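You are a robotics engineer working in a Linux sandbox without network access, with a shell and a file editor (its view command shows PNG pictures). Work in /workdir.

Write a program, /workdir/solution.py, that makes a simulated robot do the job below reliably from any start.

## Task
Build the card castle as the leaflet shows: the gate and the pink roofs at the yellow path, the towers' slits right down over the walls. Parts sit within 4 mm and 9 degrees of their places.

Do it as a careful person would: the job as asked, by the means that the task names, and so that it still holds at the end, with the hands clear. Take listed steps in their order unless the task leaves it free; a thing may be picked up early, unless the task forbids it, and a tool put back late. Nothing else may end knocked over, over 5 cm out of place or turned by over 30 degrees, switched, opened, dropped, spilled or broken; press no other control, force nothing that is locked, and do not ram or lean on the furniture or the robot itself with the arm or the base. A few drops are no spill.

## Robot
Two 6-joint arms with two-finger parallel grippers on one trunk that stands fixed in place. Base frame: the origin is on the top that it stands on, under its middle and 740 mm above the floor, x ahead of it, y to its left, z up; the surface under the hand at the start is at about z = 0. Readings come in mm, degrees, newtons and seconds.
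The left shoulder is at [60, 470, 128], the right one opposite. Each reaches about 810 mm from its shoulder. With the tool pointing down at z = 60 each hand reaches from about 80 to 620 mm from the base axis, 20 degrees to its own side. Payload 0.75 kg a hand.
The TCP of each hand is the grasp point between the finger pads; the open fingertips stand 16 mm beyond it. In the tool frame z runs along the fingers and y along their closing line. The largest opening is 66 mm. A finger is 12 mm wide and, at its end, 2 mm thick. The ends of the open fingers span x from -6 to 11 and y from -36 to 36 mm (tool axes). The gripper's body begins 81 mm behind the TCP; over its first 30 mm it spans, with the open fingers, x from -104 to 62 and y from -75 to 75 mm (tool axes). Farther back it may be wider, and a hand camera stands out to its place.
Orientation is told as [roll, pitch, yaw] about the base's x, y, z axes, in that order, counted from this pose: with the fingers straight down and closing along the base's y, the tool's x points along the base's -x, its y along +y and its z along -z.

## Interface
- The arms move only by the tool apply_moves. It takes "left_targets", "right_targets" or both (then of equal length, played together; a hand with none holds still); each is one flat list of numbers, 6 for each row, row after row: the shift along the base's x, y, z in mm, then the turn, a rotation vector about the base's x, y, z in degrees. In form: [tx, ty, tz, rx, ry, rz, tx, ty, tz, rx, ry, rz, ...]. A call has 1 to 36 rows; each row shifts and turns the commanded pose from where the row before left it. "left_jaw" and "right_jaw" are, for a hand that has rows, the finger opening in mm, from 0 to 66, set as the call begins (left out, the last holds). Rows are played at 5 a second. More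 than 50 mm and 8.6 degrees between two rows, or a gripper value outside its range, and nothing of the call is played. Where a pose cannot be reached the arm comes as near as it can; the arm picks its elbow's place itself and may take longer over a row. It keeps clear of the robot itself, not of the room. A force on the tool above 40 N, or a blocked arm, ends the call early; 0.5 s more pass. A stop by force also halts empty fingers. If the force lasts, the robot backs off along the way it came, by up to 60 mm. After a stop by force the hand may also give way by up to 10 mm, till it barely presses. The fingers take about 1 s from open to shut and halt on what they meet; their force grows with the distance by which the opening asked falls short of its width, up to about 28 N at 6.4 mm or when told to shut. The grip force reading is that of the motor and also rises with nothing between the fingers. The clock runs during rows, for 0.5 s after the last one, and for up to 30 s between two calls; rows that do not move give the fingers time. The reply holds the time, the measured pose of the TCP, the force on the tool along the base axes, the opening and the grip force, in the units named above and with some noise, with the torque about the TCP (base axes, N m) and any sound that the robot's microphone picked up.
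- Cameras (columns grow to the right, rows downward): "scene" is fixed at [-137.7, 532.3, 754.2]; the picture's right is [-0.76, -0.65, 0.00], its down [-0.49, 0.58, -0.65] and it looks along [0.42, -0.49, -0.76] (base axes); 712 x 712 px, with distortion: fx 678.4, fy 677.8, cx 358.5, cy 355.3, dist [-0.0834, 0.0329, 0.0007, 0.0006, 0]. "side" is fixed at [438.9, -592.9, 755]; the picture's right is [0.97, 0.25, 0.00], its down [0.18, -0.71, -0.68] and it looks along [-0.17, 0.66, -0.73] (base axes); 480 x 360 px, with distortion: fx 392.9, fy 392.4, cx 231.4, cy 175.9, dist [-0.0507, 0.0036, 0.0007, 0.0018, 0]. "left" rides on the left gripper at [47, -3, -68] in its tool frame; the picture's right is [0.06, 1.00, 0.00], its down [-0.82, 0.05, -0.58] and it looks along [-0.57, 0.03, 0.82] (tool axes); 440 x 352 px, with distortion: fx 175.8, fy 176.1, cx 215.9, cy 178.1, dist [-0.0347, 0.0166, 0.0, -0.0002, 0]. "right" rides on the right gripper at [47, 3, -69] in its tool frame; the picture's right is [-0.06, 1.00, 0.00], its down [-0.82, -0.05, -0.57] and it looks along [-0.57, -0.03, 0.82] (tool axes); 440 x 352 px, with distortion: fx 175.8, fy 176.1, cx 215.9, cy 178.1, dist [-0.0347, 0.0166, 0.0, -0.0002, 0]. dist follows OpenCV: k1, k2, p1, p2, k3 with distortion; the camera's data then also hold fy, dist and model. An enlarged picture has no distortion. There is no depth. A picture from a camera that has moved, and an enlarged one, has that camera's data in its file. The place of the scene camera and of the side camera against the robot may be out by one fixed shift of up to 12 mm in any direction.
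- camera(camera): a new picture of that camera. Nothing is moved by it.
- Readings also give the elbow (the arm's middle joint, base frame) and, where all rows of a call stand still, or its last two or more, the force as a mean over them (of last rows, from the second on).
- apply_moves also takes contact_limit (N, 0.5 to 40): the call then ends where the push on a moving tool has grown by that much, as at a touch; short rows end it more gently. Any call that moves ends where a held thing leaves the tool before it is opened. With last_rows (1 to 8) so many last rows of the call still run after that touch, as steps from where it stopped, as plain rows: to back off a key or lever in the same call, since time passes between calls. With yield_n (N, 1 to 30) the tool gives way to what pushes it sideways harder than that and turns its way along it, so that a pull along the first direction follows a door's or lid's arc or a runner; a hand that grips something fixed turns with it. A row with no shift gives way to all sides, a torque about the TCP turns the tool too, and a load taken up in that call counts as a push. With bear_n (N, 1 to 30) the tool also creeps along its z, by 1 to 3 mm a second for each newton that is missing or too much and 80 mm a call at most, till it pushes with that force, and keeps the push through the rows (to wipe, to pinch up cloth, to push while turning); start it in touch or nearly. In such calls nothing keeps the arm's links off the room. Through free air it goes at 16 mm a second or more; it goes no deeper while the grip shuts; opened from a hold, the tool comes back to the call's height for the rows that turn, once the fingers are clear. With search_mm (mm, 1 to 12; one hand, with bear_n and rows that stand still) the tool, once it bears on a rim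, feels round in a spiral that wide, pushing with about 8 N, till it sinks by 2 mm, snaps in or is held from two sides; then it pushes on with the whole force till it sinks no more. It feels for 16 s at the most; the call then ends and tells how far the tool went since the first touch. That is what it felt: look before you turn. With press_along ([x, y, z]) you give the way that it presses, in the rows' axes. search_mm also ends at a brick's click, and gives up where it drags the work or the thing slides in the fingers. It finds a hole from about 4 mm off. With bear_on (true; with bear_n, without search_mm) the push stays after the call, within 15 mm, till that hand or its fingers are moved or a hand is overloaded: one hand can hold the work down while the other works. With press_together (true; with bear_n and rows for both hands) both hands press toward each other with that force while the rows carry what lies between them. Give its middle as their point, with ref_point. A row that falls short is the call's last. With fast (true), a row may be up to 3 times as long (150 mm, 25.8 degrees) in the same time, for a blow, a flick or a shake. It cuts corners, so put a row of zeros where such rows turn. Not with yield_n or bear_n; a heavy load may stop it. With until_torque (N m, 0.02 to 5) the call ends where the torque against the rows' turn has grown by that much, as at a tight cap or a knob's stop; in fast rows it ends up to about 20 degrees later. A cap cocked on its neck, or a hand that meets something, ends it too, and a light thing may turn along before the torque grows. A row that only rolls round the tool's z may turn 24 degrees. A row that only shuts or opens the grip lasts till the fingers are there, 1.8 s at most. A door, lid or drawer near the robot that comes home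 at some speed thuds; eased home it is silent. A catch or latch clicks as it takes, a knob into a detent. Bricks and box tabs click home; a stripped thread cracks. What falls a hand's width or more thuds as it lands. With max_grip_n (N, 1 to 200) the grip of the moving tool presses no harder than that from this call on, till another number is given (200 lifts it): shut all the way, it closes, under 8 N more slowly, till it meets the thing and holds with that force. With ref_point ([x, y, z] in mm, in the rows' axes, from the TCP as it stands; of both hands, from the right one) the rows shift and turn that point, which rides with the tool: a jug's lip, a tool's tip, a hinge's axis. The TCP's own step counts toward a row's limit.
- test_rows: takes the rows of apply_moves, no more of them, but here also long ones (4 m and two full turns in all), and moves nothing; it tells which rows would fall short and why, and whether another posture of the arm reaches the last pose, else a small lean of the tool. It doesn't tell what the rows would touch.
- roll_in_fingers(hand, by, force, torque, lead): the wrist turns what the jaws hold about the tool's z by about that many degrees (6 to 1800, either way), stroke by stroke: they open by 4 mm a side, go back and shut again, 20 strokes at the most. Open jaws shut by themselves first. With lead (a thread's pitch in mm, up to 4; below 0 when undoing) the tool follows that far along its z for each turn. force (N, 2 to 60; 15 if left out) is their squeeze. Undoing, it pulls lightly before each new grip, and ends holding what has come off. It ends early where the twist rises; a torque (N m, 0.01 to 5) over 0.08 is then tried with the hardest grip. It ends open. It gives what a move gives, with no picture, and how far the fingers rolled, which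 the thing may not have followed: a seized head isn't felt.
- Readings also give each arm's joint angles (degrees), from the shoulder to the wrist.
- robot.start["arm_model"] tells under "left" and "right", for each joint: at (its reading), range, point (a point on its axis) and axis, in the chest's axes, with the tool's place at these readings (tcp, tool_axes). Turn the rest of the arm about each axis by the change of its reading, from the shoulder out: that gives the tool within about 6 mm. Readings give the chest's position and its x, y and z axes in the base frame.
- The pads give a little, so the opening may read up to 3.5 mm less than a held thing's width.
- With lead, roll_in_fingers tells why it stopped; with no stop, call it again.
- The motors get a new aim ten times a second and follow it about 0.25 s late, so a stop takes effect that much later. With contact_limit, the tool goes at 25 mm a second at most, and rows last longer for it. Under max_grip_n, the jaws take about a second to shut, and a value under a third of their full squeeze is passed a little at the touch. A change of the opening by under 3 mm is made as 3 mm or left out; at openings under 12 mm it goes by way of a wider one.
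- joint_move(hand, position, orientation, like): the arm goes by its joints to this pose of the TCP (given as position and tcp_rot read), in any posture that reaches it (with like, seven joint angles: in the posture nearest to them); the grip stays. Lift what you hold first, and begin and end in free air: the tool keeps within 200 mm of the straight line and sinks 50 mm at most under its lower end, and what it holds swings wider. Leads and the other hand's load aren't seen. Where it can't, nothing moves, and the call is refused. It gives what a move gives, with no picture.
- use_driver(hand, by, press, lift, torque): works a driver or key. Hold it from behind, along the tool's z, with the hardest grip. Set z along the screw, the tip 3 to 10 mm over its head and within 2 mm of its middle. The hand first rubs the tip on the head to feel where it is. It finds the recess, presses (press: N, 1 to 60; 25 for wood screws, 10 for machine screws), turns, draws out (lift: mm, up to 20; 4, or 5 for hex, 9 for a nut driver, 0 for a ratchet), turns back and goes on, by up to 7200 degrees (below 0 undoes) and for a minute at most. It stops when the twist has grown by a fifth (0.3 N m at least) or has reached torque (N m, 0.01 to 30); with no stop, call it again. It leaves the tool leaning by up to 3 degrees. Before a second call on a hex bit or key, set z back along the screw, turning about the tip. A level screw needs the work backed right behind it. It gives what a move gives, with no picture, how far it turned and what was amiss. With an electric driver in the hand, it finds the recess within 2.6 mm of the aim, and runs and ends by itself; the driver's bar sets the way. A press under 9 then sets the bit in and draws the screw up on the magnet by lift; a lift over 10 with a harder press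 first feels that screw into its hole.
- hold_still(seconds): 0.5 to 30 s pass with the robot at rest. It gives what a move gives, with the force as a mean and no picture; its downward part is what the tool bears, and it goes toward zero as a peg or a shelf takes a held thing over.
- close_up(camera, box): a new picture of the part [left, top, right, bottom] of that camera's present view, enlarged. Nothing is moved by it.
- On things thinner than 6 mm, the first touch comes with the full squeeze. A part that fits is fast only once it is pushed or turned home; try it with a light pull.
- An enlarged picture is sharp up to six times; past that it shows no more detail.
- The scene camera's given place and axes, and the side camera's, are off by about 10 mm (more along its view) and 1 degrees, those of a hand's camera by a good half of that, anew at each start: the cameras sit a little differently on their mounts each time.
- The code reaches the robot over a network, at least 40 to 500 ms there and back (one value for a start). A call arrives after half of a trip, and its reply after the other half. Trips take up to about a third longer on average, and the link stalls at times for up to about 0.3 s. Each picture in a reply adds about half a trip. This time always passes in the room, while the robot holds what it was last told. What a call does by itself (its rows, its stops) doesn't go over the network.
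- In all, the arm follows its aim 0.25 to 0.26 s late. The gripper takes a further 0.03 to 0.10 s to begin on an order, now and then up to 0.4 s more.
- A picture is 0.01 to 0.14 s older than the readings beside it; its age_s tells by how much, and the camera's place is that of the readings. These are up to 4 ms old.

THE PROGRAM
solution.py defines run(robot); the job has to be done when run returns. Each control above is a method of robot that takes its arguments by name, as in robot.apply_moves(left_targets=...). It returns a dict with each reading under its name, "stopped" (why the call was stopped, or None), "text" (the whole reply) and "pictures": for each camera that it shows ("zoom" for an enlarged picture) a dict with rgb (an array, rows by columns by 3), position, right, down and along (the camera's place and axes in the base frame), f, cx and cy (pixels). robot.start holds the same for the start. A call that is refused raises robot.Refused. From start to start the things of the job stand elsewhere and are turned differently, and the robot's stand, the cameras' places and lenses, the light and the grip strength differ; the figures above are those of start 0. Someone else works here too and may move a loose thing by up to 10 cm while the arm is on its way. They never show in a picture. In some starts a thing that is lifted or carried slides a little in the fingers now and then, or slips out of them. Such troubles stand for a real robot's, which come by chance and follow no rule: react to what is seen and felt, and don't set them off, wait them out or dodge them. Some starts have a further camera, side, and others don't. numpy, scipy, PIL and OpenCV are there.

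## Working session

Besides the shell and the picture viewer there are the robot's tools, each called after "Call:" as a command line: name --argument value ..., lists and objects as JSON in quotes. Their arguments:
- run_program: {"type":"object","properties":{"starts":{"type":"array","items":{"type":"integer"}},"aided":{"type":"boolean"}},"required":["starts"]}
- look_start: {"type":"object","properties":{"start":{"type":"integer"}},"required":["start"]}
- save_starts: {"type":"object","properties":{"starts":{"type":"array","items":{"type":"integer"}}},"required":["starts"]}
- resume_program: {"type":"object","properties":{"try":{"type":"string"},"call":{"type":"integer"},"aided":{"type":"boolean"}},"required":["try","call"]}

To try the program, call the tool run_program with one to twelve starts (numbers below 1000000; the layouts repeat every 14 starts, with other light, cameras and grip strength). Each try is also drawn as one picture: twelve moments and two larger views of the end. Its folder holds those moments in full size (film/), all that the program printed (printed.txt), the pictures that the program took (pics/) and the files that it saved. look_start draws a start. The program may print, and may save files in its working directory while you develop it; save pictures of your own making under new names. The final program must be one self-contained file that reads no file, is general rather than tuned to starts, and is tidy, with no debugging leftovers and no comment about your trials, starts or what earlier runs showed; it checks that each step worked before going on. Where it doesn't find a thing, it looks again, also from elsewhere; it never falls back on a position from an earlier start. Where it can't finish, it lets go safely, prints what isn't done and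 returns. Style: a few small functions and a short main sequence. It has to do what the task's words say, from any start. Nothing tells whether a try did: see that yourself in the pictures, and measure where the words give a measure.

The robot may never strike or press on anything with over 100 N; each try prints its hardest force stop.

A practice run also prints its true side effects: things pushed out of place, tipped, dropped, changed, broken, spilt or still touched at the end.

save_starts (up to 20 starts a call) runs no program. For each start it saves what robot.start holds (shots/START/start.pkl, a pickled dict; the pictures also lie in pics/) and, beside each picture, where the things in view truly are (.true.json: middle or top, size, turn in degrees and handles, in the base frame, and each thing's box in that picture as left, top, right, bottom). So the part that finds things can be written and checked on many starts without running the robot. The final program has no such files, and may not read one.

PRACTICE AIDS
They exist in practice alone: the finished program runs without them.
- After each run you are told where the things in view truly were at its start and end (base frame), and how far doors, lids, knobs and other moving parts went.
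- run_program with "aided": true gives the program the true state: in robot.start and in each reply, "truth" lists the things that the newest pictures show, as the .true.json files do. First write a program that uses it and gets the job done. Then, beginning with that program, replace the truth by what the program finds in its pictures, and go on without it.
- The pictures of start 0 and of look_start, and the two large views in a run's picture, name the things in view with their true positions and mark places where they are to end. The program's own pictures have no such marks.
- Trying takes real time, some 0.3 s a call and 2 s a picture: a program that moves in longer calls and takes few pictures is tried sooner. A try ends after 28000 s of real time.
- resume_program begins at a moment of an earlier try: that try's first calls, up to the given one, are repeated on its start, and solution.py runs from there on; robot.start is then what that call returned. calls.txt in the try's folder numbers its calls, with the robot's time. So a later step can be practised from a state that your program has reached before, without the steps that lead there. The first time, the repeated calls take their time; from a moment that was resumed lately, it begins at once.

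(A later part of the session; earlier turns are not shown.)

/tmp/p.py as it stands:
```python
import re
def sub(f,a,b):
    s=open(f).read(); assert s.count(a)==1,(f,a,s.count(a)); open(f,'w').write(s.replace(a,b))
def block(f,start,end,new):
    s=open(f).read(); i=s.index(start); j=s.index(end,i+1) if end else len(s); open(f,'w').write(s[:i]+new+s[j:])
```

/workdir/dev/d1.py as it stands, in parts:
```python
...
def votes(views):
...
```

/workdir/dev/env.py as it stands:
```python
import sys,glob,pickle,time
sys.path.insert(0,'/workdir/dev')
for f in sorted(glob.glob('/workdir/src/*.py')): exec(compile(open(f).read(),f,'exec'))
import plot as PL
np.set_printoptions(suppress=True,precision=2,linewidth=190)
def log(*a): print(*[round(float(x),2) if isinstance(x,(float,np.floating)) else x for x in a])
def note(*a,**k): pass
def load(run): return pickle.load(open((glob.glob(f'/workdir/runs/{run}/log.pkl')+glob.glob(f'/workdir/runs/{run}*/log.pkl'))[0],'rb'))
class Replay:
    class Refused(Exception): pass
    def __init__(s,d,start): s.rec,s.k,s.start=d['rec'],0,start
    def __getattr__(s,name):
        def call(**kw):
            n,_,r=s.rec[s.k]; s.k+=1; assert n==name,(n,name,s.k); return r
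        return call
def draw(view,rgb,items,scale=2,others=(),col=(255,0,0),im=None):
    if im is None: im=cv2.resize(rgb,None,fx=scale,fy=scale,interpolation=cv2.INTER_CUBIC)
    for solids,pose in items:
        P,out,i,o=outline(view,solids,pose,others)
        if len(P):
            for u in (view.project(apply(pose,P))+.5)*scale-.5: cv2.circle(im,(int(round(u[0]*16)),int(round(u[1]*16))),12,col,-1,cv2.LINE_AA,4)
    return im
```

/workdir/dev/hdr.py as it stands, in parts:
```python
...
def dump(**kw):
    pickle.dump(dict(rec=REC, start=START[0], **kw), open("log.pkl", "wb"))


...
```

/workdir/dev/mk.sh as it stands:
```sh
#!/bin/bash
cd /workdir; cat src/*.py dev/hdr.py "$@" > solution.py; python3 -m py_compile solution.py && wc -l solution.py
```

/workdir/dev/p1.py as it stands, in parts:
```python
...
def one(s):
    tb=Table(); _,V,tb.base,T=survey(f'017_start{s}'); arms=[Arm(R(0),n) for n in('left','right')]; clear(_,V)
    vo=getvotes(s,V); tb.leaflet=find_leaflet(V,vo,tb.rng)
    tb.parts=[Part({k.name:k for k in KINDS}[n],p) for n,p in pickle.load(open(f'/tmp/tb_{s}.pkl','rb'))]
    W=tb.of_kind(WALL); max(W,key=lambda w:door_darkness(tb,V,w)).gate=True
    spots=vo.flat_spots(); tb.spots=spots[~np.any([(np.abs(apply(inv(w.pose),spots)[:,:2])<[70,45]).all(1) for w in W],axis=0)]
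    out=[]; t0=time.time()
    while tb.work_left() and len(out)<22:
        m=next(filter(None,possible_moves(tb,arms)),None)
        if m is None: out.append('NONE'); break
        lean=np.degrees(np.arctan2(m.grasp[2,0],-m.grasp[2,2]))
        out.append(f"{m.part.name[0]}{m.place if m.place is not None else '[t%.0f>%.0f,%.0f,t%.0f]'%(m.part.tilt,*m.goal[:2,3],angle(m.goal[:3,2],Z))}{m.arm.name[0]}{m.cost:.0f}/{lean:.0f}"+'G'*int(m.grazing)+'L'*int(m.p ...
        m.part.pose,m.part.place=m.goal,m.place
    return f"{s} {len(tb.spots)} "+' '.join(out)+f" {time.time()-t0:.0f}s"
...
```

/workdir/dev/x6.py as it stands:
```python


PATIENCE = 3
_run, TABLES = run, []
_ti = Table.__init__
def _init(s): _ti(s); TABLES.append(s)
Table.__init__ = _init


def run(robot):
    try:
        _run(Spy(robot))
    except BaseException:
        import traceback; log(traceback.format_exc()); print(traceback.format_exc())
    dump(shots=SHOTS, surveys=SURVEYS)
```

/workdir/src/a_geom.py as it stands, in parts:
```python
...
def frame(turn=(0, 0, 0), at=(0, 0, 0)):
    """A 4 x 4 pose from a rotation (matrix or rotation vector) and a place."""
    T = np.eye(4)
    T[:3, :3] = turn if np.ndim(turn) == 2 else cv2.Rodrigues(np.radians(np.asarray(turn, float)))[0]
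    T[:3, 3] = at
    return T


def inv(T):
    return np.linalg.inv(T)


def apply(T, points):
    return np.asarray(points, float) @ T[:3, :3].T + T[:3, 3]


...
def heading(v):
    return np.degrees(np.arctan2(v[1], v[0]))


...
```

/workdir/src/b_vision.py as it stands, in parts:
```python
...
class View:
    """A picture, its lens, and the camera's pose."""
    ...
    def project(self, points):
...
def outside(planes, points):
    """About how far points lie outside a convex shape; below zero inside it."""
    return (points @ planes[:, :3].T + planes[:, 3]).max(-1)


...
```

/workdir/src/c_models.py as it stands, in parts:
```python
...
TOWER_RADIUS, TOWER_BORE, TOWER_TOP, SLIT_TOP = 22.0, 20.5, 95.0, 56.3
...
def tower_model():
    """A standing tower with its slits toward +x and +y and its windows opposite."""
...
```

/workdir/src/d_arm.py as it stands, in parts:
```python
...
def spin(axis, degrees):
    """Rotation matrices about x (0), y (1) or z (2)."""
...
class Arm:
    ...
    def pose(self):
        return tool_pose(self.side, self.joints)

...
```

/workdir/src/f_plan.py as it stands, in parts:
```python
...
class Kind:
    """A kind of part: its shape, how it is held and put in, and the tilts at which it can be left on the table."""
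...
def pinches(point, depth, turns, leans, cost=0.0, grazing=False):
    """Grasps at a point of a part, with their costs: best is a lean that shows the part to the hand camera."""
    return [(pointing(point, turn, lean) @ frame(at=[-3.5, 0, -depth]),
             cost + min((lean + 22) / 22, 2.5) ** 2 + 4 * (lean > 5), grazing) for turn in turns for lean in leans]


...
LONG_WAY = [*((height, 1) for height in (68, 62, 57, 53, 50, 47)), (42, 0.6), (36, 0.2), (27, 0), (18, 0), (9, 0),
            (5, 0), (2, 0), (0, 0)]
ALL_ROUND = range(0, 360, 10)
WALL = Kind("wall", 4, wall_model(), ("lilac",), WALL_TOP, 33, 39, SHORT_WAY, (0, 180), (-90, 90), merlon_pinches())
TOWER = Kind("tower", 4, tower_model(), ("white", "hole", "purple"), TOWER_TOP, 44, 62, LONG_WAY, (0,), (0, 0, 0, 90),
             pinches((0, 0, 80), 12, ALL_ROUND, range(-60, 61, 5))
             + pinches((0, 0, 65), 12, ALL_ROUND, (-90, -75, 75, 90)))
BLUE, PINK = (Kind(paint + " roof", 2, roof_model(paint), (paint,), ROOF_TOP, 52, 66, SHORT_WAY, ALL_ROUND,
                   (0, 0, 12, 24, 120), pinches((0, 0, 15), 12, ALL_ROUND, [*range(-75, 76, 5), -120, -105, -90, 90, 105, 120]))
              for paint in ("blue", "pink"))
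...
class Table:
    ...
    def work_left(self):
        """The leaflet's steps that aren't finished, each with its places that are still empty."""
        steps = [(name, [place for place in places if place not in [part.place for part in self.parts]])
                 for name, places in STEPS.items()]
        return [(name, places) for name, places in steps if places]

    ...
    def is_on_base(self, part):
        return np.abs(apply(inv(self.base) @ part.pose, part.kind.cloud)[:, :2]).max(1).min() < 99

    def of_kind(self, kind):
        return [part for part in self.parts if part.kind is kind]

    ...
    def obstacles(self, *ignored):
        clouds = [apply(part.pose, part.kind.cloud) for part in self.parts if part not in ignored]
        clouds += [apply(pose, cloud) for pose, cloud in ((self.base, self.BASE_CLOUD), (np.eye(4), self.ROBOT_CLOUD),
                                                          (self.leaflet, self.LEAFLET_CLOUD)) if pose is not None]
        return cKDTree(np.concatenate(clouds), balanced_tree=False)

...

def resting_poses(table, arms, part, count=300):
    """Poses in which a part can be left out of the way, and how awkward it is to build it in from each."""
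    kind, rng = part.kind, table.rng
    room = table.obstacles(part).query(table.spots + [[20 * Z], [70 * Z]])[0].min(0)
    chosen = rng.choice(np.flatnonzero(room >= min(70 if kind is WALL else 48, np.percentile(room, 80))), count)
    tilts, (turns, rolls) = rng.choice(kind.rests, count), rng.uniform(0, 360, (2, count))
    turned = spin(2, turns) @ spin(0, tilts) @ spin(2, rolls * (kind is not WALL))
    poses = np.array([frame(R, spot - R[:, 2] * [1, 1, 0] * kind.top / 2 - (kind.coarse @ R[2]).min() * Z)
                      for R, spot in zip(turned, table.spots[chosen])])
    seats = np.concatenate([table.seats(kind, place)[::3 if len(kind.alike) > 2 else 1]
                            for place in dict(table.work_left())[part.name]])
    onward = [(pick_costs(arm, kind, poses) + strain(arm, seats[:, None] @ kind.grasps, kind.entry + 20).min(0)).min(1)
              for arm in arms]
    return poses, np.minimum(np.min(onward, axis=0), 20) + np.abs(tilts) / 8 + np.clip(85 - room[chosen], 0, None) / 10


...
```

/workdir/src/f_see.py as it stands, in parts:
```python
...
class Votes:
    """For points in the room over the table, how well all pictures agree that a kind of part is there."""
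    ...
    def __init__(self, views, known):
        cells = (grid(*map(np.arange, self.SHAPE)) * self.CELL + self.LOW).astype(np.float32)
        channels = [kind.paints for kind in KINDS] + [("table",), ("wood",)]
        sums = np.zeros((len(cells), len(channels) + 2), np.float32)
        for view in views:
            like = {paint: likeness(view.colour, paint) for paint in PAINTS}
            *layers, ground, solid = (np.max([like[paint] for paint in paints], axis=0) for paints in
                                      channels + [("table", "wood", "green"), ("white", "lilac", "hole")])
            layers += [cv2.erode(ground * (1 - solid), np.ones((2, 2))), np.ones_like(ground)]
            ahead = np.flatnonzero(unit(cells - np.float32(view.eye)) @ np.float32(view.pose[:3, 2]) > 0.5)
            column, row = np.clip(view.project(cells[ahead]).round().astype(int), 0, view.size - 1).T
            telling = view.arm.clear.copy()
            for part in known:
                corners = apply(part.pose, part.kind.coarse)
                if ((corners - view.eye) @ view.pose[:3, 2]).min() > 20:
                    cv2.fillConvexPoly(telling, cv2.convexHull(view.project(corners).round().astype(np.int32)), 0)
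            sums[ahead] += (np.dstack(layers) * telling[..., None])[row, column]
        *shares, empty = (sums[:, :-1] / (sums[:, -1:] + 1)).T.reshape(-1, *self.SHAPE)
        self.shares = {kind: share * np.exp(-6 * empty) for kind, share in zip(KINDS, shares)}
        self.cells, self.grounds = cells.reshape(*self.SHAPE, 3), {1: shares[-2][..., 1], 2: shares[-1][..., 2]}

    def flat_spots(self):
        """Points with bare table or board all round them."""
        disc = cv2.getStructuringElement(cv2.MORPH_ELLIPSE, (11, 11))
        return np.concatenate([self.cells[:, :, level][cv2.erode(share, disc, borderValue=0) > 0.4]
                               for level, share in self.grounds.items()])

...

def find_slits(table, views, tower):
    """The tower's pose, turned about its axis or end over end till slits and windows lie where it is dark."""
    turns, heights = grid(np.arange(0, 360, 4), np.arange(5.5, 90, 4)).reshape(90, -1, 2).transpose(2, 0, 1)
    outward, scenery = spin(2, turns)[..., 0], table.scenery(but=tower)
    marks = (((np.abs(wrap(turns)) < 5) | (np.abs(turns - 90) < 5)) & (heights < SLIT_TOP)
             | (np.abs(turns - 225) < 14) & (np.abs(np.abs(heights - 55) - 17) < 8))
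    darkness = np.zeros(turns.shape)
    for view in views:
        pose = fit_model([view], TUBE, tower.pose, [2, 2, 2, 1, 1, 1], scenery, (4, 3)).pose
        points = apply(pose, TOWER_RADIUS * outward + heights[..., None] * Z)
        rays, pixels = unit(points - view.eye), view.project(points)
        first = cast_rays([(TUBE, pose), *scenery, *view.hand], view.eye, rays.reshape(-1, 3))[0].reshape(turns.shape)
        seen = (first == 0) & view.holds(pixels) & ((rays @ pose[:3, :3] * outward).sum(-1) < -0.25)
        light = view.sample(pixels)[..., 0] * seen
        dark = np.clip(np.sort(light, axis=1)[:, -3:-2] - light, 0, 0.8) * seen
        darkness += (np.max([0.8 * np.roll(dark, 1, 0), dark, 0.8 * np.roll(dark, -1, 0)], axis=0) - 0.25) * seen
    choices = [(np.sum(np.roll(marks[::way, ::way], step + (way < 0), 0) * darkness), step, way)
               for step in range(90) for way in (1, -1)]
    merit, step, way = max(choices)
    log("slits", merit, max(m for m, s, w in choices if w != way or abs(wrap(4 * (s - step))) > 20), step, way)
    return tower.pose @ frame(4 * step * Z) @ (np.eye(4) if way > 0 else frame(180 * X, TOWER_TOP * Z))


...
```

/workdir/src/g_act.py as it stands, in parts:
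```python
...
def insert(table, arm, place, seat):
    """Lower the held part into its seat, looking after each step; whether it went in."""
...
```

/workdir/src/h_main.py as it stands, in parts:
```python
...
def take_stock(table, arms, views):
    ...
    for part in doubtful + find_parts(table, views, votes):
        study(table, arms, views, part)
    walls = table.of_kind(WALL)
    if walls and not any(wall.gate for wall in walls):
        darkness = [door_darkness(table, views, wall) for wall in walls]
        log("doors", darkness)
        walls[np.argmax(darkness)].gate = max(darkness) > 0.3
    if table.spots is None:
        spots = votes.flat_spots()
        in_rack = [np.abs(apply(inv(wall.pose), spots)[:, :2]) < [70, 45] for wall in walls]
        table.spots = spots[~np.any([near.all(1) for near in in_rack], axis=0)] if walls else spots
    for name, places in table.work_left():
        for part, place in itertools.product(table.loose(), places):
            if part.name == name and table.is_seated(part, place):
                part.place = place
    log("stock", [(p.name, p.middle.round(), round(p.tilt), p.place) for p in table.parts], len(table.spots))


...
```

View /tmp/a.png

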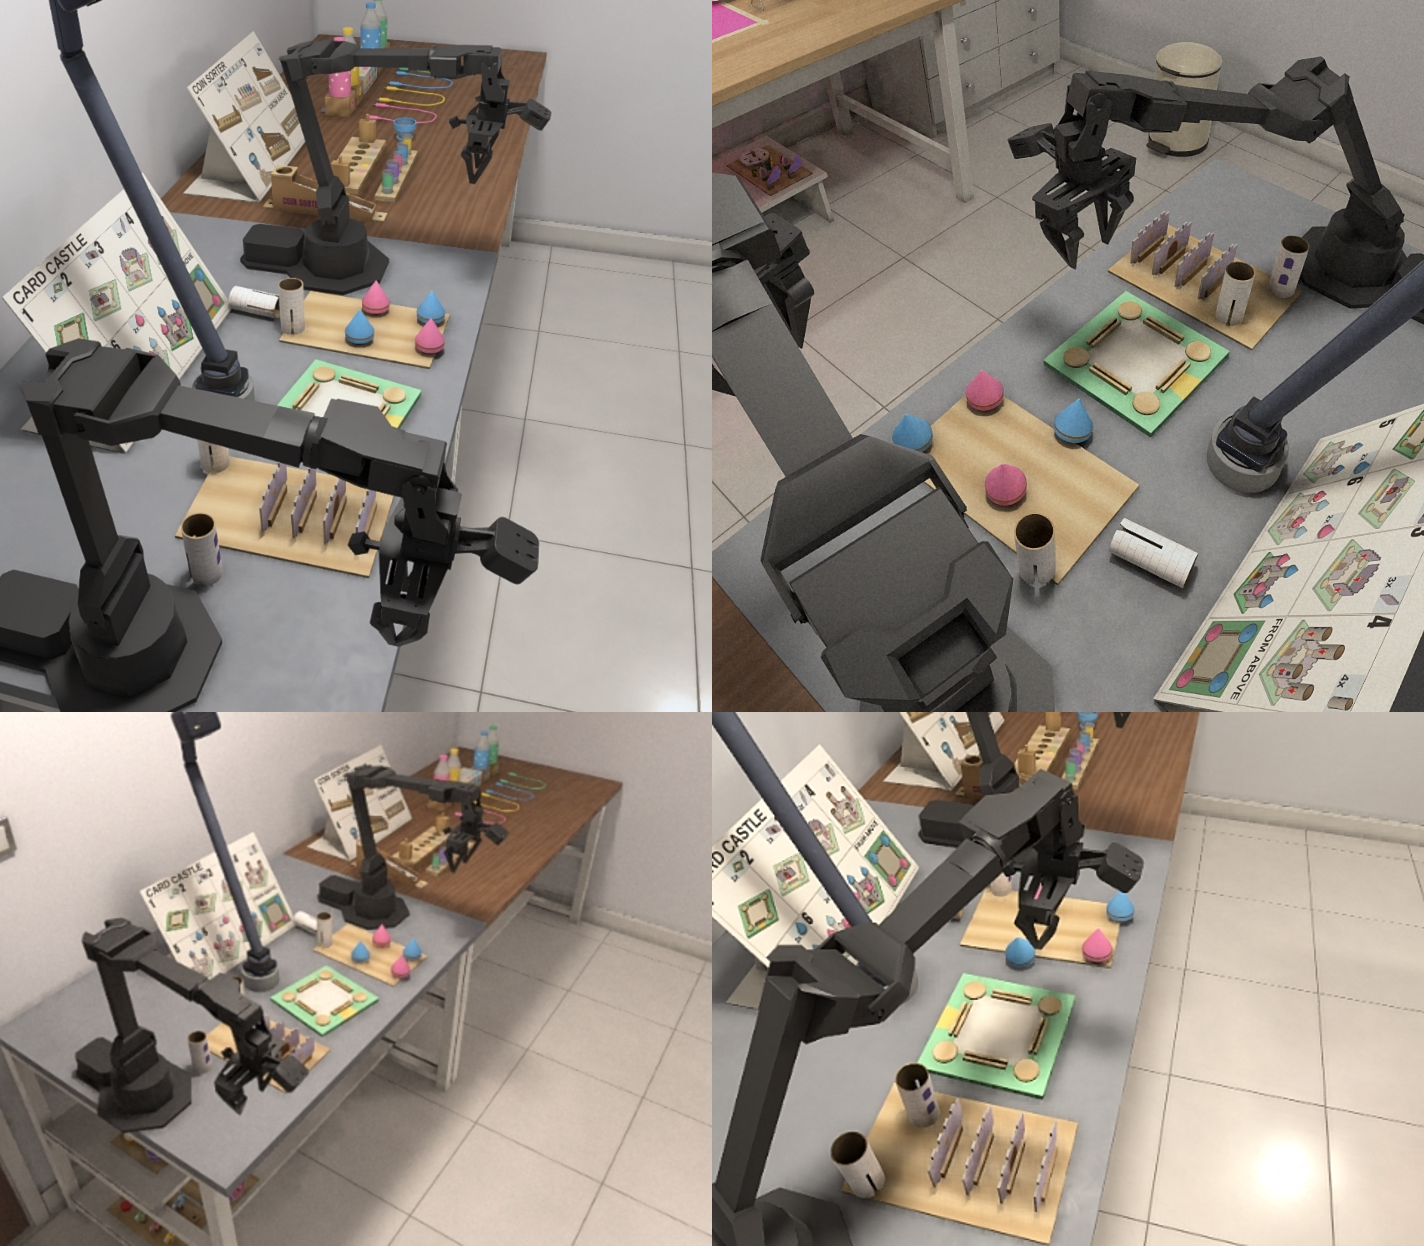

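```bash
cd /workdir; cat dev/e4.py | head -60; grep -l test_rows runs/*/calls.txt; for f in $(grep -l test_rows runs/*/calls.txt); do d=$(dirname $f); echo $d; grep -i -E "reach|short|posture" $d/printed.txt | cut -c1-400 | head -14; done
```

```text
import time,re
def run(robot):
    log=[]; L,R=Arm(robot,'left',log),Arm(robot,'right',log)
    R.go(down([280,-470,300]))
    L.go(down([200,250,200],-90))
    f=open('map.txt','w')
    def test(A,poses):
        rows=[]; c=A.cmd
        for T in poses:
            rows+=list(T[:3,3]-c[:3,3])+list(rv(T[:3,:3]@c[:3,:3].T)); c=T
        return robot.test_rows(**{A.h+'_targets':rows})['text']
    for rad,z in ((250,150),(250,60),(150,150),(350,150),(250,330)):
        for a in (70,76,78,82,90,97,105,115,130,150):
            T=down(shoulder('left')*[1,1,0]+rz(-a)@[rad,0,z],-90)
            print(rad,z,a,np.round(T[:2,3]),test(L,[T])[28:],file=f)
    for a in(-60,-80,-100,-130):
        ps=[down(shoulder('left')*[1,1,0]+rz(-b)@[250,0,200],-b) for b in np.linspace(50,a,10)]
        print('out',a,test(L,ps),file=f)
    for p in([44,218,170],[0,220,170],[95,20,100]):
        try:
            r=robot.joint_move(hand='left',position=p,orientation=[0,0,-90]); print(p,r['left_position'],r['left_joint angles'],file=f)
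        except robot.Refused as e: print(p,'refused',e,file=f)
runs/003_start3/calls.txt
runs/007_start3/calls.txt
runs/008_start3/calls.txt
runs/003_start3
left hand would fall short: row 1 (row 1: the arm is stretched; short by 101.0 mm and 0.0 degrees; no clear posture reaches the last pose from here)
{'stopped': None, 'text': "left hand would fall short: row 1 (row 1: the arm would meet the robot's body; short by 167.0 mm and 0.0 degrees; no clear posture reaches the last pose from here)", 'left hand would fall short': "row 1 (row 1: the arm would meet the robot's body; short by 167.0 mm and 0.0 degrees; no clear posture reaches the last pose from here)", 'pictures': {}}
runs/007_start3
99.19542026519775 (66, 60, 0, -25, "left hand would fall short: row 3, 4, 5, 6, 7, 8, 9, 10, 11, 12, 13, 14, 15, 16, 17, 18, 19, 20, 21, 22, 23, 24, 25, 26, 27, 28, 29, 30, 31, 32, 33, 34, 35, 36 (row 3: the arm would meet the robot's body; short by 15.0 mm and 0.0 degrees; no clear posture reaches the last pose from here)")
runs/008_start3
```

```bash
cd /workdir; cut -c1-230 runs/008_start3/map.txt | head -60; cat dev/e3.py | head -50; ls runs/007_start3
```

```text
250 150 70 [146. 235.] 
250 150 76 [120. 227.] 
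250 150 78 [112. 225.] row 1 (row 1: the arm would meet the robot's body; short by 7.0 mm and 0.0 degrees; no clear posture reaches the last pose from here; it does with the tool turned by [0.0, 15.0, 0.0] degrees about the base a
250 150 82 [ 95. 222.] row 1 (row 1: the arm would meet the robot's body; short by 26.0 mm and 0.0 degrees; no clear posture reaches the last pose from here; it does with the tool turned by [0.0, 15.0, 0.0] degrees about the base 
250 150 90 [ 60. 220.] row 1 (row 1: the arm would meet the robot's body; short by 61.0 mm and 0.0 degrees; no clear posture reaches the last pose from here; it does with the tool turned by [0.0, 30.0, -1.0] degrees about the base
250 150 97 [ 30. 222.] row 1 (row 1: the arm would meet the robot's body; short by 91.0 mm and 0.0 degrees; no clear posture reaches the last pose from here; it does with the tool turned by [0.0, 30.0, -1.0] degrees about the base
250 150 105 [ -5. 229.] row 1 (row 1: the arm would meet the robot's body; short by 124.0 mm and 0.0 degrees; no clear posture reaches the last pose from here)
250 150 115 [-46. 243.] row 1 (row 1: the arm would meet the robot's body; short by 163.0 mm and 0.0 degrees; no clear posture reaches the last pose from here)
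250 150 130 [-101.  278.] row 1 (row 1: the arm would meet the robot's body; short by 216.0 mm and 0.0 degrees; no clear posture reaches the last pose from here)
250 150 150 [-157.  345.] row 1 (row 1: the arm would meet the robot's body; short by 275.0 mm and 0.0 degrees; no clear posture reaches the last pose from here)
250 60 70 [146. 235.] 
250 60 76 [120. 227.] 
250 60 78 [112. 225.] row 1 (row 1: the arm would meet the robot's body; short by 10.0 mm and 0.0 degrees; no clear posture reaches the last pose from here; it does with the tool turned by [0.0, 15.0, 0.0] degrees about the base a
250 60 82 [ 95. 222.] row 1 (row 1: the arm would meet the robot's body; short by 37.0 mm and 0.0 degrees; no clear posture reaches the last pose from here; it does with the tool turned by [0.0, 15.0, 0.0] degrees about the base a
250 60 90 [ 60. 220.] row 1 (row 1: the arm would meet the robot's body; short by 81.0 mm and 0.0 degrees; no clear posture reaches the last pose from here; it does with the tool turned by [0.0, 30.0, -1.0] degrees about the base 
250 60 97 [ 30. 222.] row 1 (row 1: the arm would meet the robot's body; short by 113.0 mm and 0.0 degrees; no clear posture reaches the last pose from here; it does with the tool turned by [0.0, 30.0, -1.0] degrees about the base
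250 60 105 [ -5. 229.] row 1 (row 1: the arm would meet the robot's body; short by 146.0 mm and 0.0 degrees; no clear posture reaches the last pose from here)
250 60 115 [-46. 243.] row 1 (row 1: the arm would meet the robot's body; short by 184.0 mm and 0.0 degrees; no clear posture reaches the last pose from here)
250 60 130 [-101.  278.] row 1 (row 1: the arm would meet the robot's body; short by 235.0 mm and 0.0 degrees; no clear posture reaches the last pose from here)
250 60 150 [-157.  345.] row 1 (row 1: the arm would meet the robot's body; short by 292.0 mm and 0.0 degrees; no clear posture reaches the last pose from here)
150 150 70 [111. 329.] 
150 150 76 [ 96. 324.] 
150 150 78 [ 91. 323.] row 1 (row 1: the arm would meet the robot's body; short by 6.0 mm and 0.0 degrees; no clear posture reaches the last pose from here; it does with the tool turned by [0.0, 15.0, 0.0] degrees about the base a
150 150 82 [ 81. 321.] row 1 (row 1: the arm would meet the robot's body; short by 23.0 mm and 0.0 degrees; no clear posture reaches the last pose from here; it does with the tool turned by [0.0, 15.0, 0.0] degrees about the base 
150 150 90 [ 60. 320.] row 1 (row 1: the arm would meet the robot's body; short by 48.0 mm and 0.0 degrees; no clear posture reaches the last pose from here; it does with the tool turned by [0.0, 15.0, 0.0] degrees about the base 
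150 150 97 [ 42. 321.] row 1 (row 1: the arm would meet the robot's body; short by 69.0 mm and 0.0 degrees; no clear posture reaches the last pose from here; it does with the tool turned by [0.0, 30.0, -1.0] degrees about the base
150 150 105 [ 21. 325.] row 1 (row 1: the arm would meet the robot's body; short by 92.0 mm and 0.0 degrees; no clear posture reaches the last pose from here; it does with the tool turned by [0.0, 30.0, -1.0] degrees about the bas
150 150 115 [ -3. 334.] row 1 (row 1: the arm would meet the robot's body; short by 118.0 mm and 0.0 degrees; no clear posture reaches the last pose from here; it does with the tool turned by [0.0, 30.0, -1.0] degrees about the ba
150 150 130 [-36. 355.] row 1 (row 1: the arm would meet the robot's body; short by 155.0 mm and 0.0 degrees; no clear posture reaches the last pose from here)
150 150 150 [-70. 395.] row 1 (row 1: the arm would meet the robot's body; short by 196.0 mm and 0.0 degrees; no clear posture reaches the last pose from here)
350 150 70 [180. 141.] 
350 150 76 [145. 130.] 
350 150 78 [133. 128.] row 1 (row 1: the arm would meet the robot's body; short by 12.0 mm and 0.0 degrees; no clear posture reaches the last pose from here; it does with the tool turned by [0.0, 15.0, 0.0] degrees about the base 
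350 150 82 [109. 123.] row 1 (row 1: the arm would meet the robot's body; short by 45.0 mm and 0.0 degrees; no clear posture reaches the last pose from here; it does with the tool turned by [0.0, 15.0, 0.0] degrees about the base 
350 150 90 [ 60. 120.] row 1 (row 1: the arm would meet the robot's body; short by 96.0 mm and 0.0 degrees; no clear posture reaches the last pose from here; it does with the tool turned by [0.0, 30.0, -1.0] degrees about the base
350 150 97 [ 17. 123.] row 1 (row 1: the arm would meet the robot's body; short by 134.0 mm and 0.0 degrees; no clear posture reaches the last pose from here)
350 150 105 [-31. 132.] row 1 (row 1: the arm would meet the robot's body; short by 174.0 mm and 0.0 degrees; no clear posture reaches the last pose from here)
350 150 115 [-88. 153.] row 1 (row 1: the arm would meet the robot's body; short by 221.0 mm and 0.0 degrees; no clear posture reaches the last pose from here)
350 150 130 [-165.  202.] row 1 (row 1: the arm would meet the robot's body; short by 284.0 mm and 0.0 degrees; no clear posture reaches the last pose from here)
350 150 150 [-243.  295.] row 1 (row 1: the arm would meet the robot's body; short by 356.0 mm and 0.0 degrees; no clear posture reaches the last pose from here)
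250 330 70 [146. 235.] 
250 330 76 [120. 227.] 
250 330 78 [112. 225.] row 1 (row 1: the arm would meet the robot's body; short by 10.0 mm and 0.0 degrees; no clear posture reaches the last pose from here; it does with the tool turned by [0.0, 15.0, 0.0] degrees about the base 
250 330 82 [ 95. 222.] row 1 (row 1: the arm would meet the robot's body; short by 36.0 mm and 0.0 degrees; no clear posture reaches the last pose from here; it does with the tool turned by [0.0, 15.0, 0.0] degrees about the base 
250 330 90 [ 60. 220.] row 1 (row 1: the arm would meet the robot's body; short by 77.0 mm and 0.0 degrees; no clear posture reaches the last pose from here; it does with the tool turned by [0.0, 30.0, -1.0] degrees about the base
250 330 97 [ 30. 222.] row 1 (row 1: the arm would meet the robot's body; short by 109.0 mm and 0.0 degrees; no clear posture reaches the last pose from here; it does with the tool turned by [0.0, 30.0, -1.0] degrees about the bas
250 330 105 [ -5. 229.] row 1 (row 1: the arm would meet the robot's body; short by 142.0 mm and 0.0 degrees; no clear posture reaches the last pose from here)
250 330 115 [-46. 243.] row 1 (row 1: the arm would meet the robot's body; short by 180.0 mm and 0.0 degrees; no clear posture reaches the last pose from here)
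250 330 130 [-101.  278.] row 1 (row 1: the arm would meet the robot's body; short by 231.0 mm and 0.0 degrees; no clear posture reaches the last pose from here)
250 330 150 [-157.  345.] row 1 (row 1: the arm would meet the robot's body; short by 288.0 mm and 0.0 degrees; no clear posture reaches the last pose from here)
out -60 every row is in reach
out -80 left hand would fall short: row 10 (row 10: the arm would meet the robot's body; short by 63.0 mm and 14.0 degrees; no clear posture reaches the last pose from here; it does with the tool turned by [5.0, 30.0, 1.0] degrees
out -100 left hand would fall short: row 8, 9, 10 (row 8: the arm would meet the robot's body; short by 7.0 mm and 2.0 degrees; no clear posture reaches the last pose from here)
out -130 left hand would fall short: row 7, 8, 9, 10 (row 7: the arm would meet the robot's body; short by 22.0 mm and 5.0 degrees; no clear posture reaches the last pose from here)
[44, 218, 170] refused it found no way there; nothing moved
[0, 220, 170] refused it found no way there; nothing moved
[95, 20, 100] refused it found no way there; nothing moved
import time,re
def run(robot):
    log=[]; L,R=Arm(robot,'left',log),Arm(robot,'right',log)
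    R.go(down([280,-470,300]))
    L.go(down([250,200,200],-90))
    def test(poses):
        rows=[]; c=L.cmd
        for T in poses:
            rows+=list(T[:3,3]-c[:3,3])+list(rv(T[:3,:3]@c[:3,:3].T)); c=T
        return robot.test_rows(left_targets=rows)['text']
    out=[]
    t=time.time()
    for jaw in (66,3):
      L.play([L.cmd]*5,jaw=jaw)
      for z in (60,105,160,240):
        for yaw in (0,-45,-90,-135,-180,-225):
            res=[]
            for az in (-25,0,30,60,90):
                u=rz(az)[:,0]
                ps=[down([250,200,z],(yaw-90)/2),down([250,200,z],yaw),down(u*(210 if az<60 else 230)+[0,0,z],yaw)]
                ps+= [down(u*r+[0,0,z],yaw) for r in range(200,39,-5)]
                tx=test(ps); m=re.search(r'row (\d+)',tx)
                k=int(m.group(1)) if m else 0
                res.append((200-5*(k-4)+5) if k>3 else -k)
                out.append((jaw,z,yaw,az,tx))
            print(jaw,z,yaw,res,file=open('map.txt','a'))
    print(time.time()-t, out[0])
    pickle.dump(out,open('log.pkl','wb'))
calls.txt
film
film.png
log.pkl
map.txt
pics
printed.txt
solution.py
```

```bash
cd /workdir; cat > /tmp/e.py <<'E'
exec(open('/tmp/p.py').read())
f='src/f_plan.py'
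sub(f,"cost + min((lean + 22) / 22, 2.5) ** 2","cost + min(abs(lean + 22) / 22, 2.5) ** 2")
block(f,"TOWER = Kind(","BLUE, PINK = ",'''SIDEWAYS = [side * lean for side in (-1, 1) for lean in (75, 90, 105, 120, 135)]
TOWER = Kind("tower", 4, tower_model(), ("white", "hole", "purple"), TOWER_TOP, 44, 62, LONG_WAY, (0,), (0, 0, 90),
             pinches((0, 0, 80), 12, ALL_ROUND, range(-60, 61, 5))
             + [pinch for z in (65, 47, 30, 15) for pinch in pinches((0, 0, z), 12, ALL_ROUND, SIDEWAYS, (65 - z) / 8)])
''')
sub(f,"[*range(-75, 76, 5), -120, -105, -90, 90, 105, 120]","[*range(-70, 71, 5), *SIDEWAYS]")
sub(f,"[:, :2]).max(1).min() < 99","[:, :2]).max(1).min() < 95")
E
python3 /tmp/e.py; dev/mk.sh dev/x6.py; time OMP_NUM_THREADS=1 python3 dev/p1.py "[0,7,5,1,2,10,12,13]"
```

```text
1693 solution.py
0 4921 g0r0/-20 w2r0/-20 w1r0/-20 w3r0/-20 t5r0/-20 t6r0/-20 t7l0/-20 t[t90>353,362,t90]l18/-135L t4l2/-40L b11l0/-20 b10l0/-30 p8l0/-20 p9l0/-35 6s
7 4348 g0r0/-20 w2r0/-30 w3r2/-20 w1r2/-30 t4r0/-20 t6l0/-30 t5r1/-40 t[t90>456,493,t90]l24/-135L t7l6/-60L b10l0/-20 b11l0/-30 p8l0/-20 p9l0/-20 5s
5 4244 g0l0/-30 w3l0/-25 w2l1/-5 w1l2/-35 t6l0/-20 t7l0/-20 t4r2/-45L t[t89>350,-340,t90]r20/-105L t5r2/-40L b10r0/-20 b11r0/-35 p9r0/-25 p8r1/-40 9s
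1 4316 g0l0/-30 w3l0/-20 w2l0/-15 w1l1/-45 t7l0/-20 t4l0/-20 t5r4/-55L t[t90>312,-462,t0]r6/-75L t6r0/-20 b10r0/-20 b11r0/-30 p9r0/-20 p8r0/-30 6s
2 4091 t[t75>336,432,t0]l9/-75L g0l0/-35 w3l0/-30 w2l1/-15 w1l3/-45 t7l0/-20 t5r0/-25 t4l0/-30 t6r5/-60L b10r0/-20 b11r0/-30 p9r0/-25 p8r1/-40 5s
10 3799 t[t78>312,462,t0]l0/-30L g0l0/-30 w3l0/-20 w2l0/-10 w1l1/-45 t7l0/-20 t5r0/-20 t4l0/-20 t6l0/-25 b10r0/-20 b11r0/-30 p9r0/-20 p[t17>288,-387,t12]r6/-65 p8r0/-30 7s
12 4033 t[t75>366,306,t0]l0/-25L g0l0/-35 w3l0/-25 w2l0/-20 w1l2/-40 t6l0/-20 t7l0/-20 t5r1/-40L t4l7/-40L b10r0/-20 b11r1/-40 p9r0/-30 p8r5/-50 4s
13 4638 g0l0/-30 w3l0/-20 w2l1/-5 w1l2/-45 t6r0/-20 t5r0/-20 t7l0/-20 t[t90>348,192,t0]l7/-75L t4l0/-25 b10r0/-20 b11r0/-35 p9r0/-20 p8r1/-35 5s
real	0m36.288s
user	0m54.988s
sys	0m9.166s
```

```bash
cd /workdir; cat > /tmp/e.py <<'E'
exec(open('/tmp/p.py').read())
f='src/f_see.py'
sub(f,'''def find_slits(''','''def resting_spots(table, votes):
    """Bare spots that lie well between the things on the table, and so are surely on it, but not in the walls' rack."""
    spots, things = votes.flat_spots(), table.obstacles().data
    spots = spots[outside(ConvexHull(things[things[:, 2] < 20]).equations * [1, 1, 0, 1], spots) < -25]
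    for wall in table.of_kind(WALL):
        spots = spots[(np.abs(apply(inv(wall.pose), spots)[:, :2]) > [70, 45]).any(1)]
    return spots


def find_slits(''')
sub(f,"spots = spots[outside(ConvexHull(things[things[:, 2] < 20]).equations * [1, 1, 0, 1], spots) < -25]","""edges = ConvexHull(things[things[:, 2] < 20, :2]).equations
    spots = spots[outside(np.insert(edges, 2, 0, axis=1), spots) < -25]""")
f='src/h_main.py'
block(f,"        spots = votes.flat_spots()","    for name, places in table.work_left():","        table.spots = resting_spots(table, votes)\n")
sub('dev/p1.py',"spots=vo.flat_spots(); tb.spots=spots[~np.any([(np.abs(apply(inv(w.pose),spots)[:,:2])<[70,45]).all(1) for w in W],axis=0)]","tb.spots=resting_spots(tb,vo); pickle.dump((vo.flat_spots(),tb.spots),open(f'/tmp/spots_{s}.pkl','wb'))")
E
python3 /tmp/e.py; dev/mk.sh dev/x6.py; time OMP_NUM_THREADS=1 python3 dev/p1.py "[0,7,5,1,2,10,12,13]"
cat > /tmp/v.py <<'E'
exec(open('/workdir/dev/env.py').read())
from PIL import Image
ims=[]
for s in (0,7,1,2,10,12):
    st=pickle.load(open(f'/workdir/shots/{s}/start.pkl','rb')); p=st['pictures']['scene']; v=View(p); im=p['rgb'].copy()
    a,b=pickle.load(open(f'/tmp/spots_{s}.pkl','rb'))
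    for P,c in((a,(255,0,0)),(b,(0,255,0))):
        for x,y in v.project(P).round().astype(int):
            if 0<=x<im.shape[1] and 0<=y<im.shape[0]: im[y,x]=c
    ims.append(cv2.resize(im,(640,640),interpolation=cv2.INTER_AREA))
Image.fromarray(np.vstack([np.hstack(ims[:3]),np.hstack(ims[3:])])).save('/tmp/a.png')
E
python3 /tmp/v.py
```

```text
1701 solution.py
0 2783 g0r0/-20 w2r0/-20 w1r0/-20 w3r0/-20 t5r0/-20 t6r0/-20 t7l0/-20 t[t90>253,254,t90]l24/-135L t4l1/-45L b11l0/-20 b10l0/-30 p8l0/-20 p9l0/-35 5s
7 2001 g0r0/-20 w2r0/-30 w3r2/-20 w1r2/-30 t4r0/-20 t6l0/-30 t5r1/-40 t[t90>71,158,t90]l52/-135L t[t90>130,226,t90]l52/-135L t[t90>137,281,t90]l33/120L t[t90>117,304,t90]l29/-120L t[t90>108,331,t90]l27/-120L p[t2>216,396,t0]l2/-20 t[t90>40,306,t90]l41/-90L t7l12/-55L b10l0/-20 b11l0/-30 p8l0/-20 p9l0/-20 32s
5 1441 g0l0/-30 w3l0/-25 w2l1/-5 w1l2/-35 t6l0/-20 t7l0/-20 t4r2/-45L t[t89>316,-399,t90]r18/-105L t5r1/-45L b10r0/-20 b11r0/-35 p9r0/-25 p8r1/-40 8s
1 1533 g0l0/-30 w3l0/-20 w2l0/-15 w1l1/-45 t7l0/-20 t4l0/-20 t5r4/-55L t[t90>228,-258,t0]r8/-75L t6r0/-20 b10r0/-20 b11r0/-30 p9r0/-20 p8r0/-30 6s
2 1387 t[t75>234,-390,t0]r11/-50L g0l0/-35 w3l0/-30 w2l1/-15 w1l3/-45 t7r0/-20 t5r0/-25 t4l0/-30 t6r5/-60L b10r0/-20 b11r0/-30 p9r0/-25 p8r1/-40 4s
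10 1075 t[t78>204,360,t0]l2/-30L g0l0/-30 w3l0/-20 w2l0/-10 w1l1/-45 t4l0/-20 t7l0/-20 t5r0/-20 t6l0/-25 b10r0/-20 b11r0/-30 p9r0/-20 p[t17>247,-242,t12]r6/-65 p8r0/-30 8s
12 1497 t[t75>318,294,t0]l0/-25L g0l0/-35 w3l0/-25 w2l0/-20 w1l2/-40 t6l0/-20 t7l0/-20 t5r1/-40L t4l7/-40L b10r0/-20 b11r1/-40 p9r0/-30 p8r5/-50 4s
13 1959 g0l0/-30 w3l0/-20 w2l1/-5 w1l2/-45 t6r0/-20 t5r0/-20 t7l0/-20 t[t90>324,162,t0]l7/-75L t4l0/-25 b10r0/-20 b11r0/-35 p9r0/-20 p8r1/-35 4s
real	0m46.030s
user	1m11.220s
sys	0m12.605s
```

View /tmp/a.png

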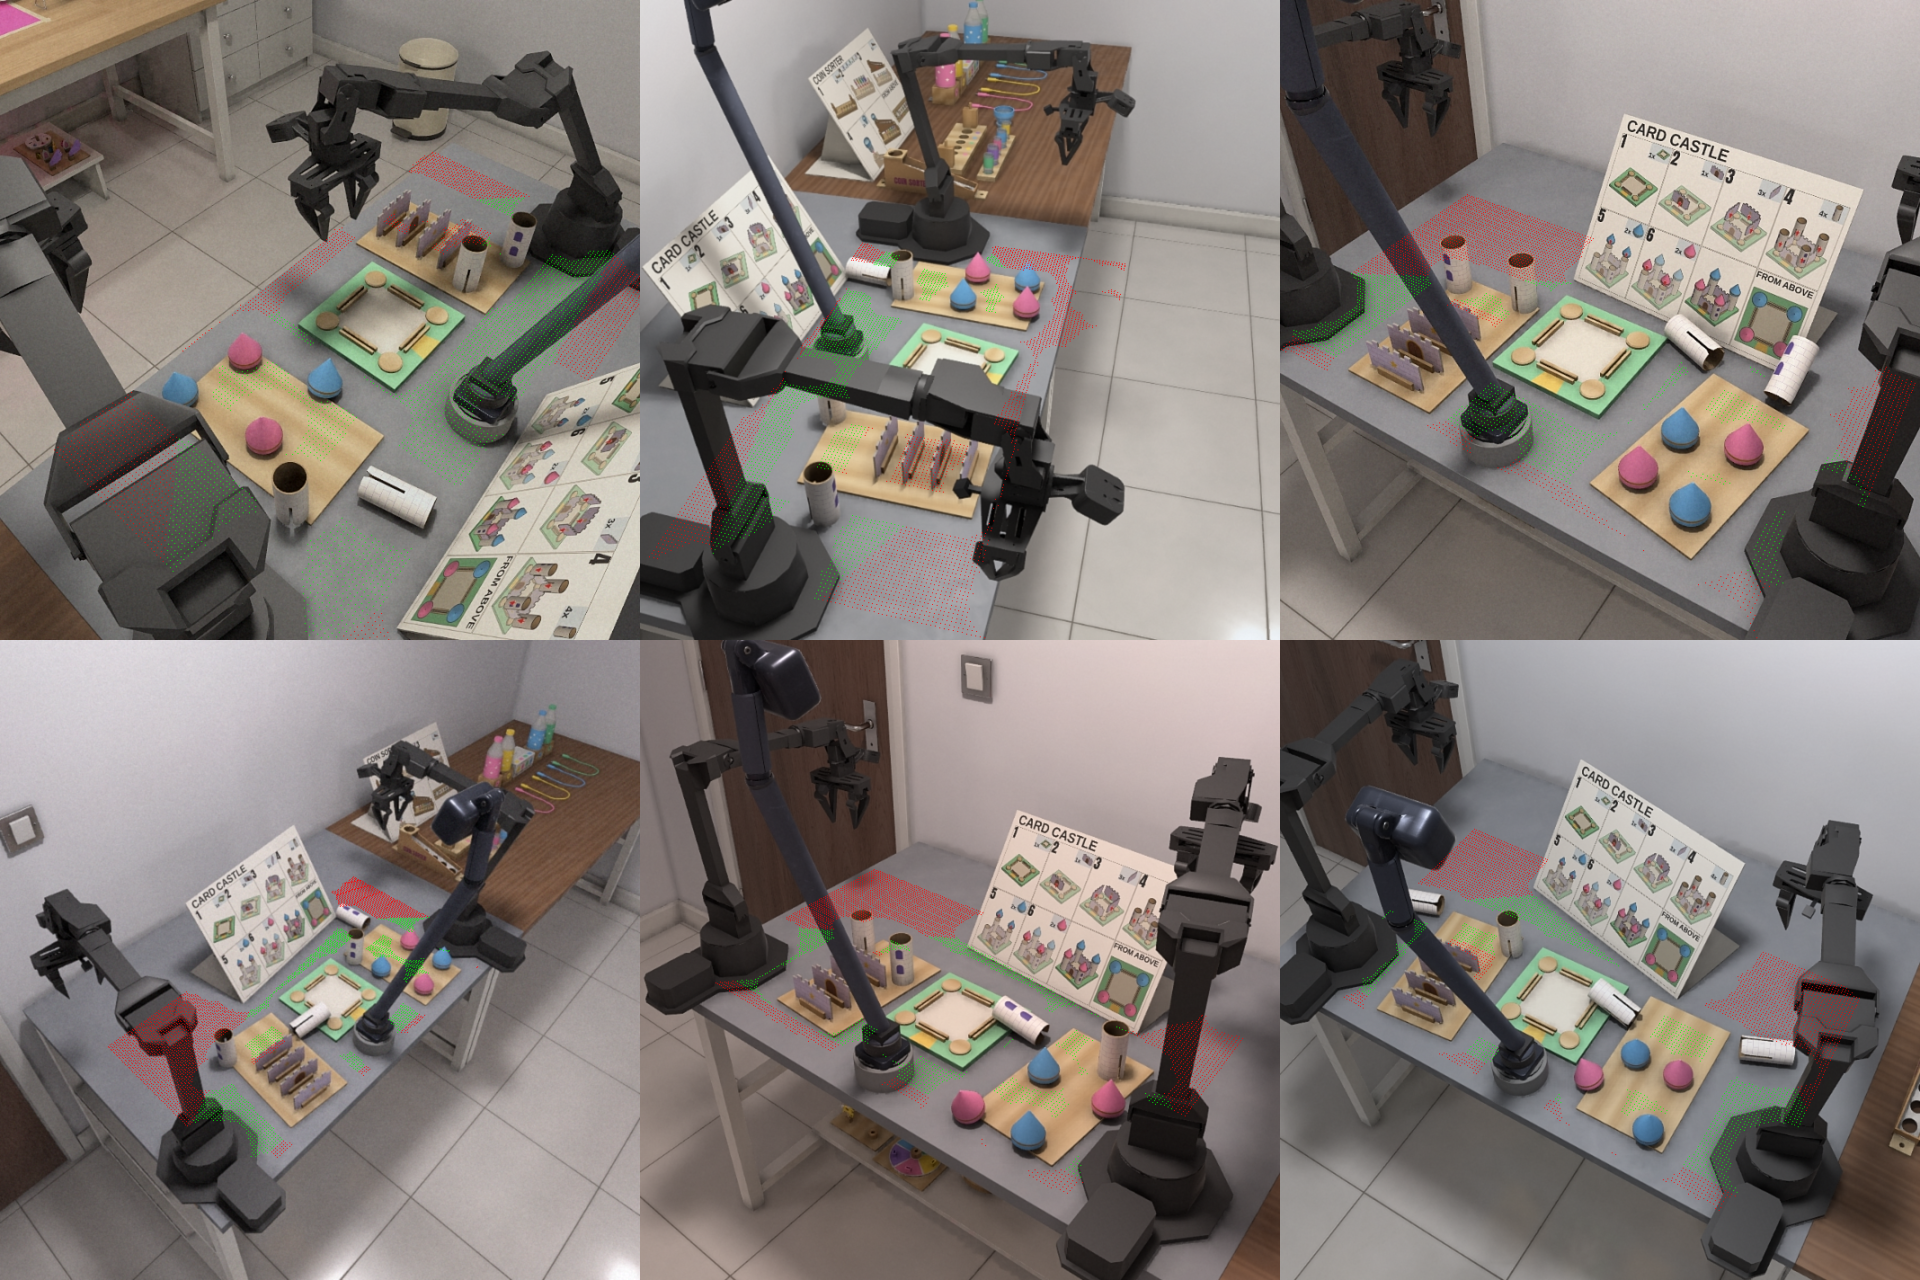

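```bash
cd /workdir; cat > /tmp/e.py <<'E'
exec(open('/tmp/p.py').read())
f='src/f_see.py'
sub(f,"self.cells, self.grounds = cells.reshape(*self.SHAPE, 3), {1: shares[-2][..., 1], 2: shares[-1][..., 2]}",
"""unseen = 0.5 / (sums[:, -1] + 1).reshape(self.SHAPE)
        self.grounds = {level: (share + unseen)[..., level] for level, share in ((1, shares[-2]), (2, shares[-1]))}
        self.cells = cells.reshape(*self.SHAPE, 3)""")
sub('src/h_main.py',"resting_spots(table, votes)","resting_spots(table, Votes(views, table.parts))")
f='src/f_plan.py'
block(f,"    tilts, (turns, rolls)","    poses = np.array([frame(R, spot","""    tilts, roll = rng.choice(kind.rests, count), 90 - heading(part.pose[2])  # that roll keeps the same side up
    rolls = rng.normal(roll, 8, count) * (kind is not WALL)
    turned = spin(2, rng.uniform(0, 360, count)) @ spin(0, tilts) @ spin(2, rolls)
""")
sub(f,"LONG_WAY, (0,), (0, 0, 90)","LONG_WAY, (0,), (0, 90)")
sub(f,"part, count=300","part, count=400")
sub('dev/p1.py',"tb.spots=resting_spots(tb,vo); pickle.dump((vo.flat_spots(),tb.spots)","vo=Votes(V,tb.parts); tb.spots=resting_spots(tb,vo); pickle.dump((vo.flat_spots(),tb.spots)")
E
python3 /tmp/e.py; dev/mk.sh dev/x6.py; time OMP_NUM_THREADS=1 python3 dev/p1.py "[0,7,5,1,2,10,12,13]"; python3 /tmp/v.py
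```

```text
1704 solution.py
0 3425 g0r0/-20 w2r0/-20 w1r0/-20 w3r0/-20 t5r0/-20 t6r0/-20 t7l0/-20 t[t90>190,337,t90]l18/-135L t4l3/-40L b11l0/-20 b10l0/-30 p8l0/-20 p9l0/-35 6s
7 2600 g0r0/-20 w2r0/-30 w3r2/-20 w1r2/-30 t4r0/-20 t6l0/-30 t5r1/-40 t[t90>216,443,t90]l28/-135L t[t90>0,168,t0]l9/-75L t[t0>54,240,t0]l1/-45 t7l0/-30 b10l0/-20 b11l0/-30 p8l0/-20 p9l0/-20 16s
5 2199 g0l0/-30 w3l0/-25 w2l1/-5 w1l2/-35 t6l0/-20 t7l0/-20 t4r2/-45L t[t89>290,-382,t90]r18/-105L t5r8/-55L b10r0/-20 b11r0/-35 p9r0/-25 p8r1/-40 12s
1 1927 g0l0/-30 w3l0/-20 w2l0/-15 w1l1/-45 t7l0/-20 t4l0/-20 t5r4/-55L t[t90>228,-234,t0]r7/-75L t6r0/-20 b10r0/-20 b11r0/-30 p9r0/-20 p8r0/-30 9s
2 1785 t[t75>216,174,t0]r11/-50L g0l0/-35 w3l0/-30 w2l1/-15 w1l3/-45 t7l0/-20 t5r0/-25 t4l0/-30 t6r5/-60L b10r0/-20 b11r0/-30 p9r0/-25 p8r1/-40 7s
10 1649 t[t78>330,162,t0]l1/-30L g0l0/-30 w3l0/-20 w2l0/-10 w1l1/-45 t4l0/-20 t7l0/-20 t5r0/-20 t6l0/-25 b10r0/-20 b11r0/-30 p9r0/-20 p[t17>224,-294,t12]r6/-65 p8r0/-30 9s
12 1915 t[t75>300,252,t0]l0/-25L g0l0/-35 w3l0/-25 w2l0/-20 w1l2/-40 t6l0/-20 t7l0/-20 t5r1/-40L t4l7/-40L b10r0/-20 b11r1/-40 p9r0/-30 p8r5/-50 6s
13 2670 g0l0/-30 w3l0/-20 w2l1/-5 w1l2/-45 t6r0/-20 t5r0/-20 t7l0/-20 t[t90>240,234,t0]l7/-75L t4l0/-25 b10r0/-20 b11r0/-35 p9r0/-20 p8r1/-35 6s
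real	1m15.910s
user	2m3.298s
sys	0m16.428s
```

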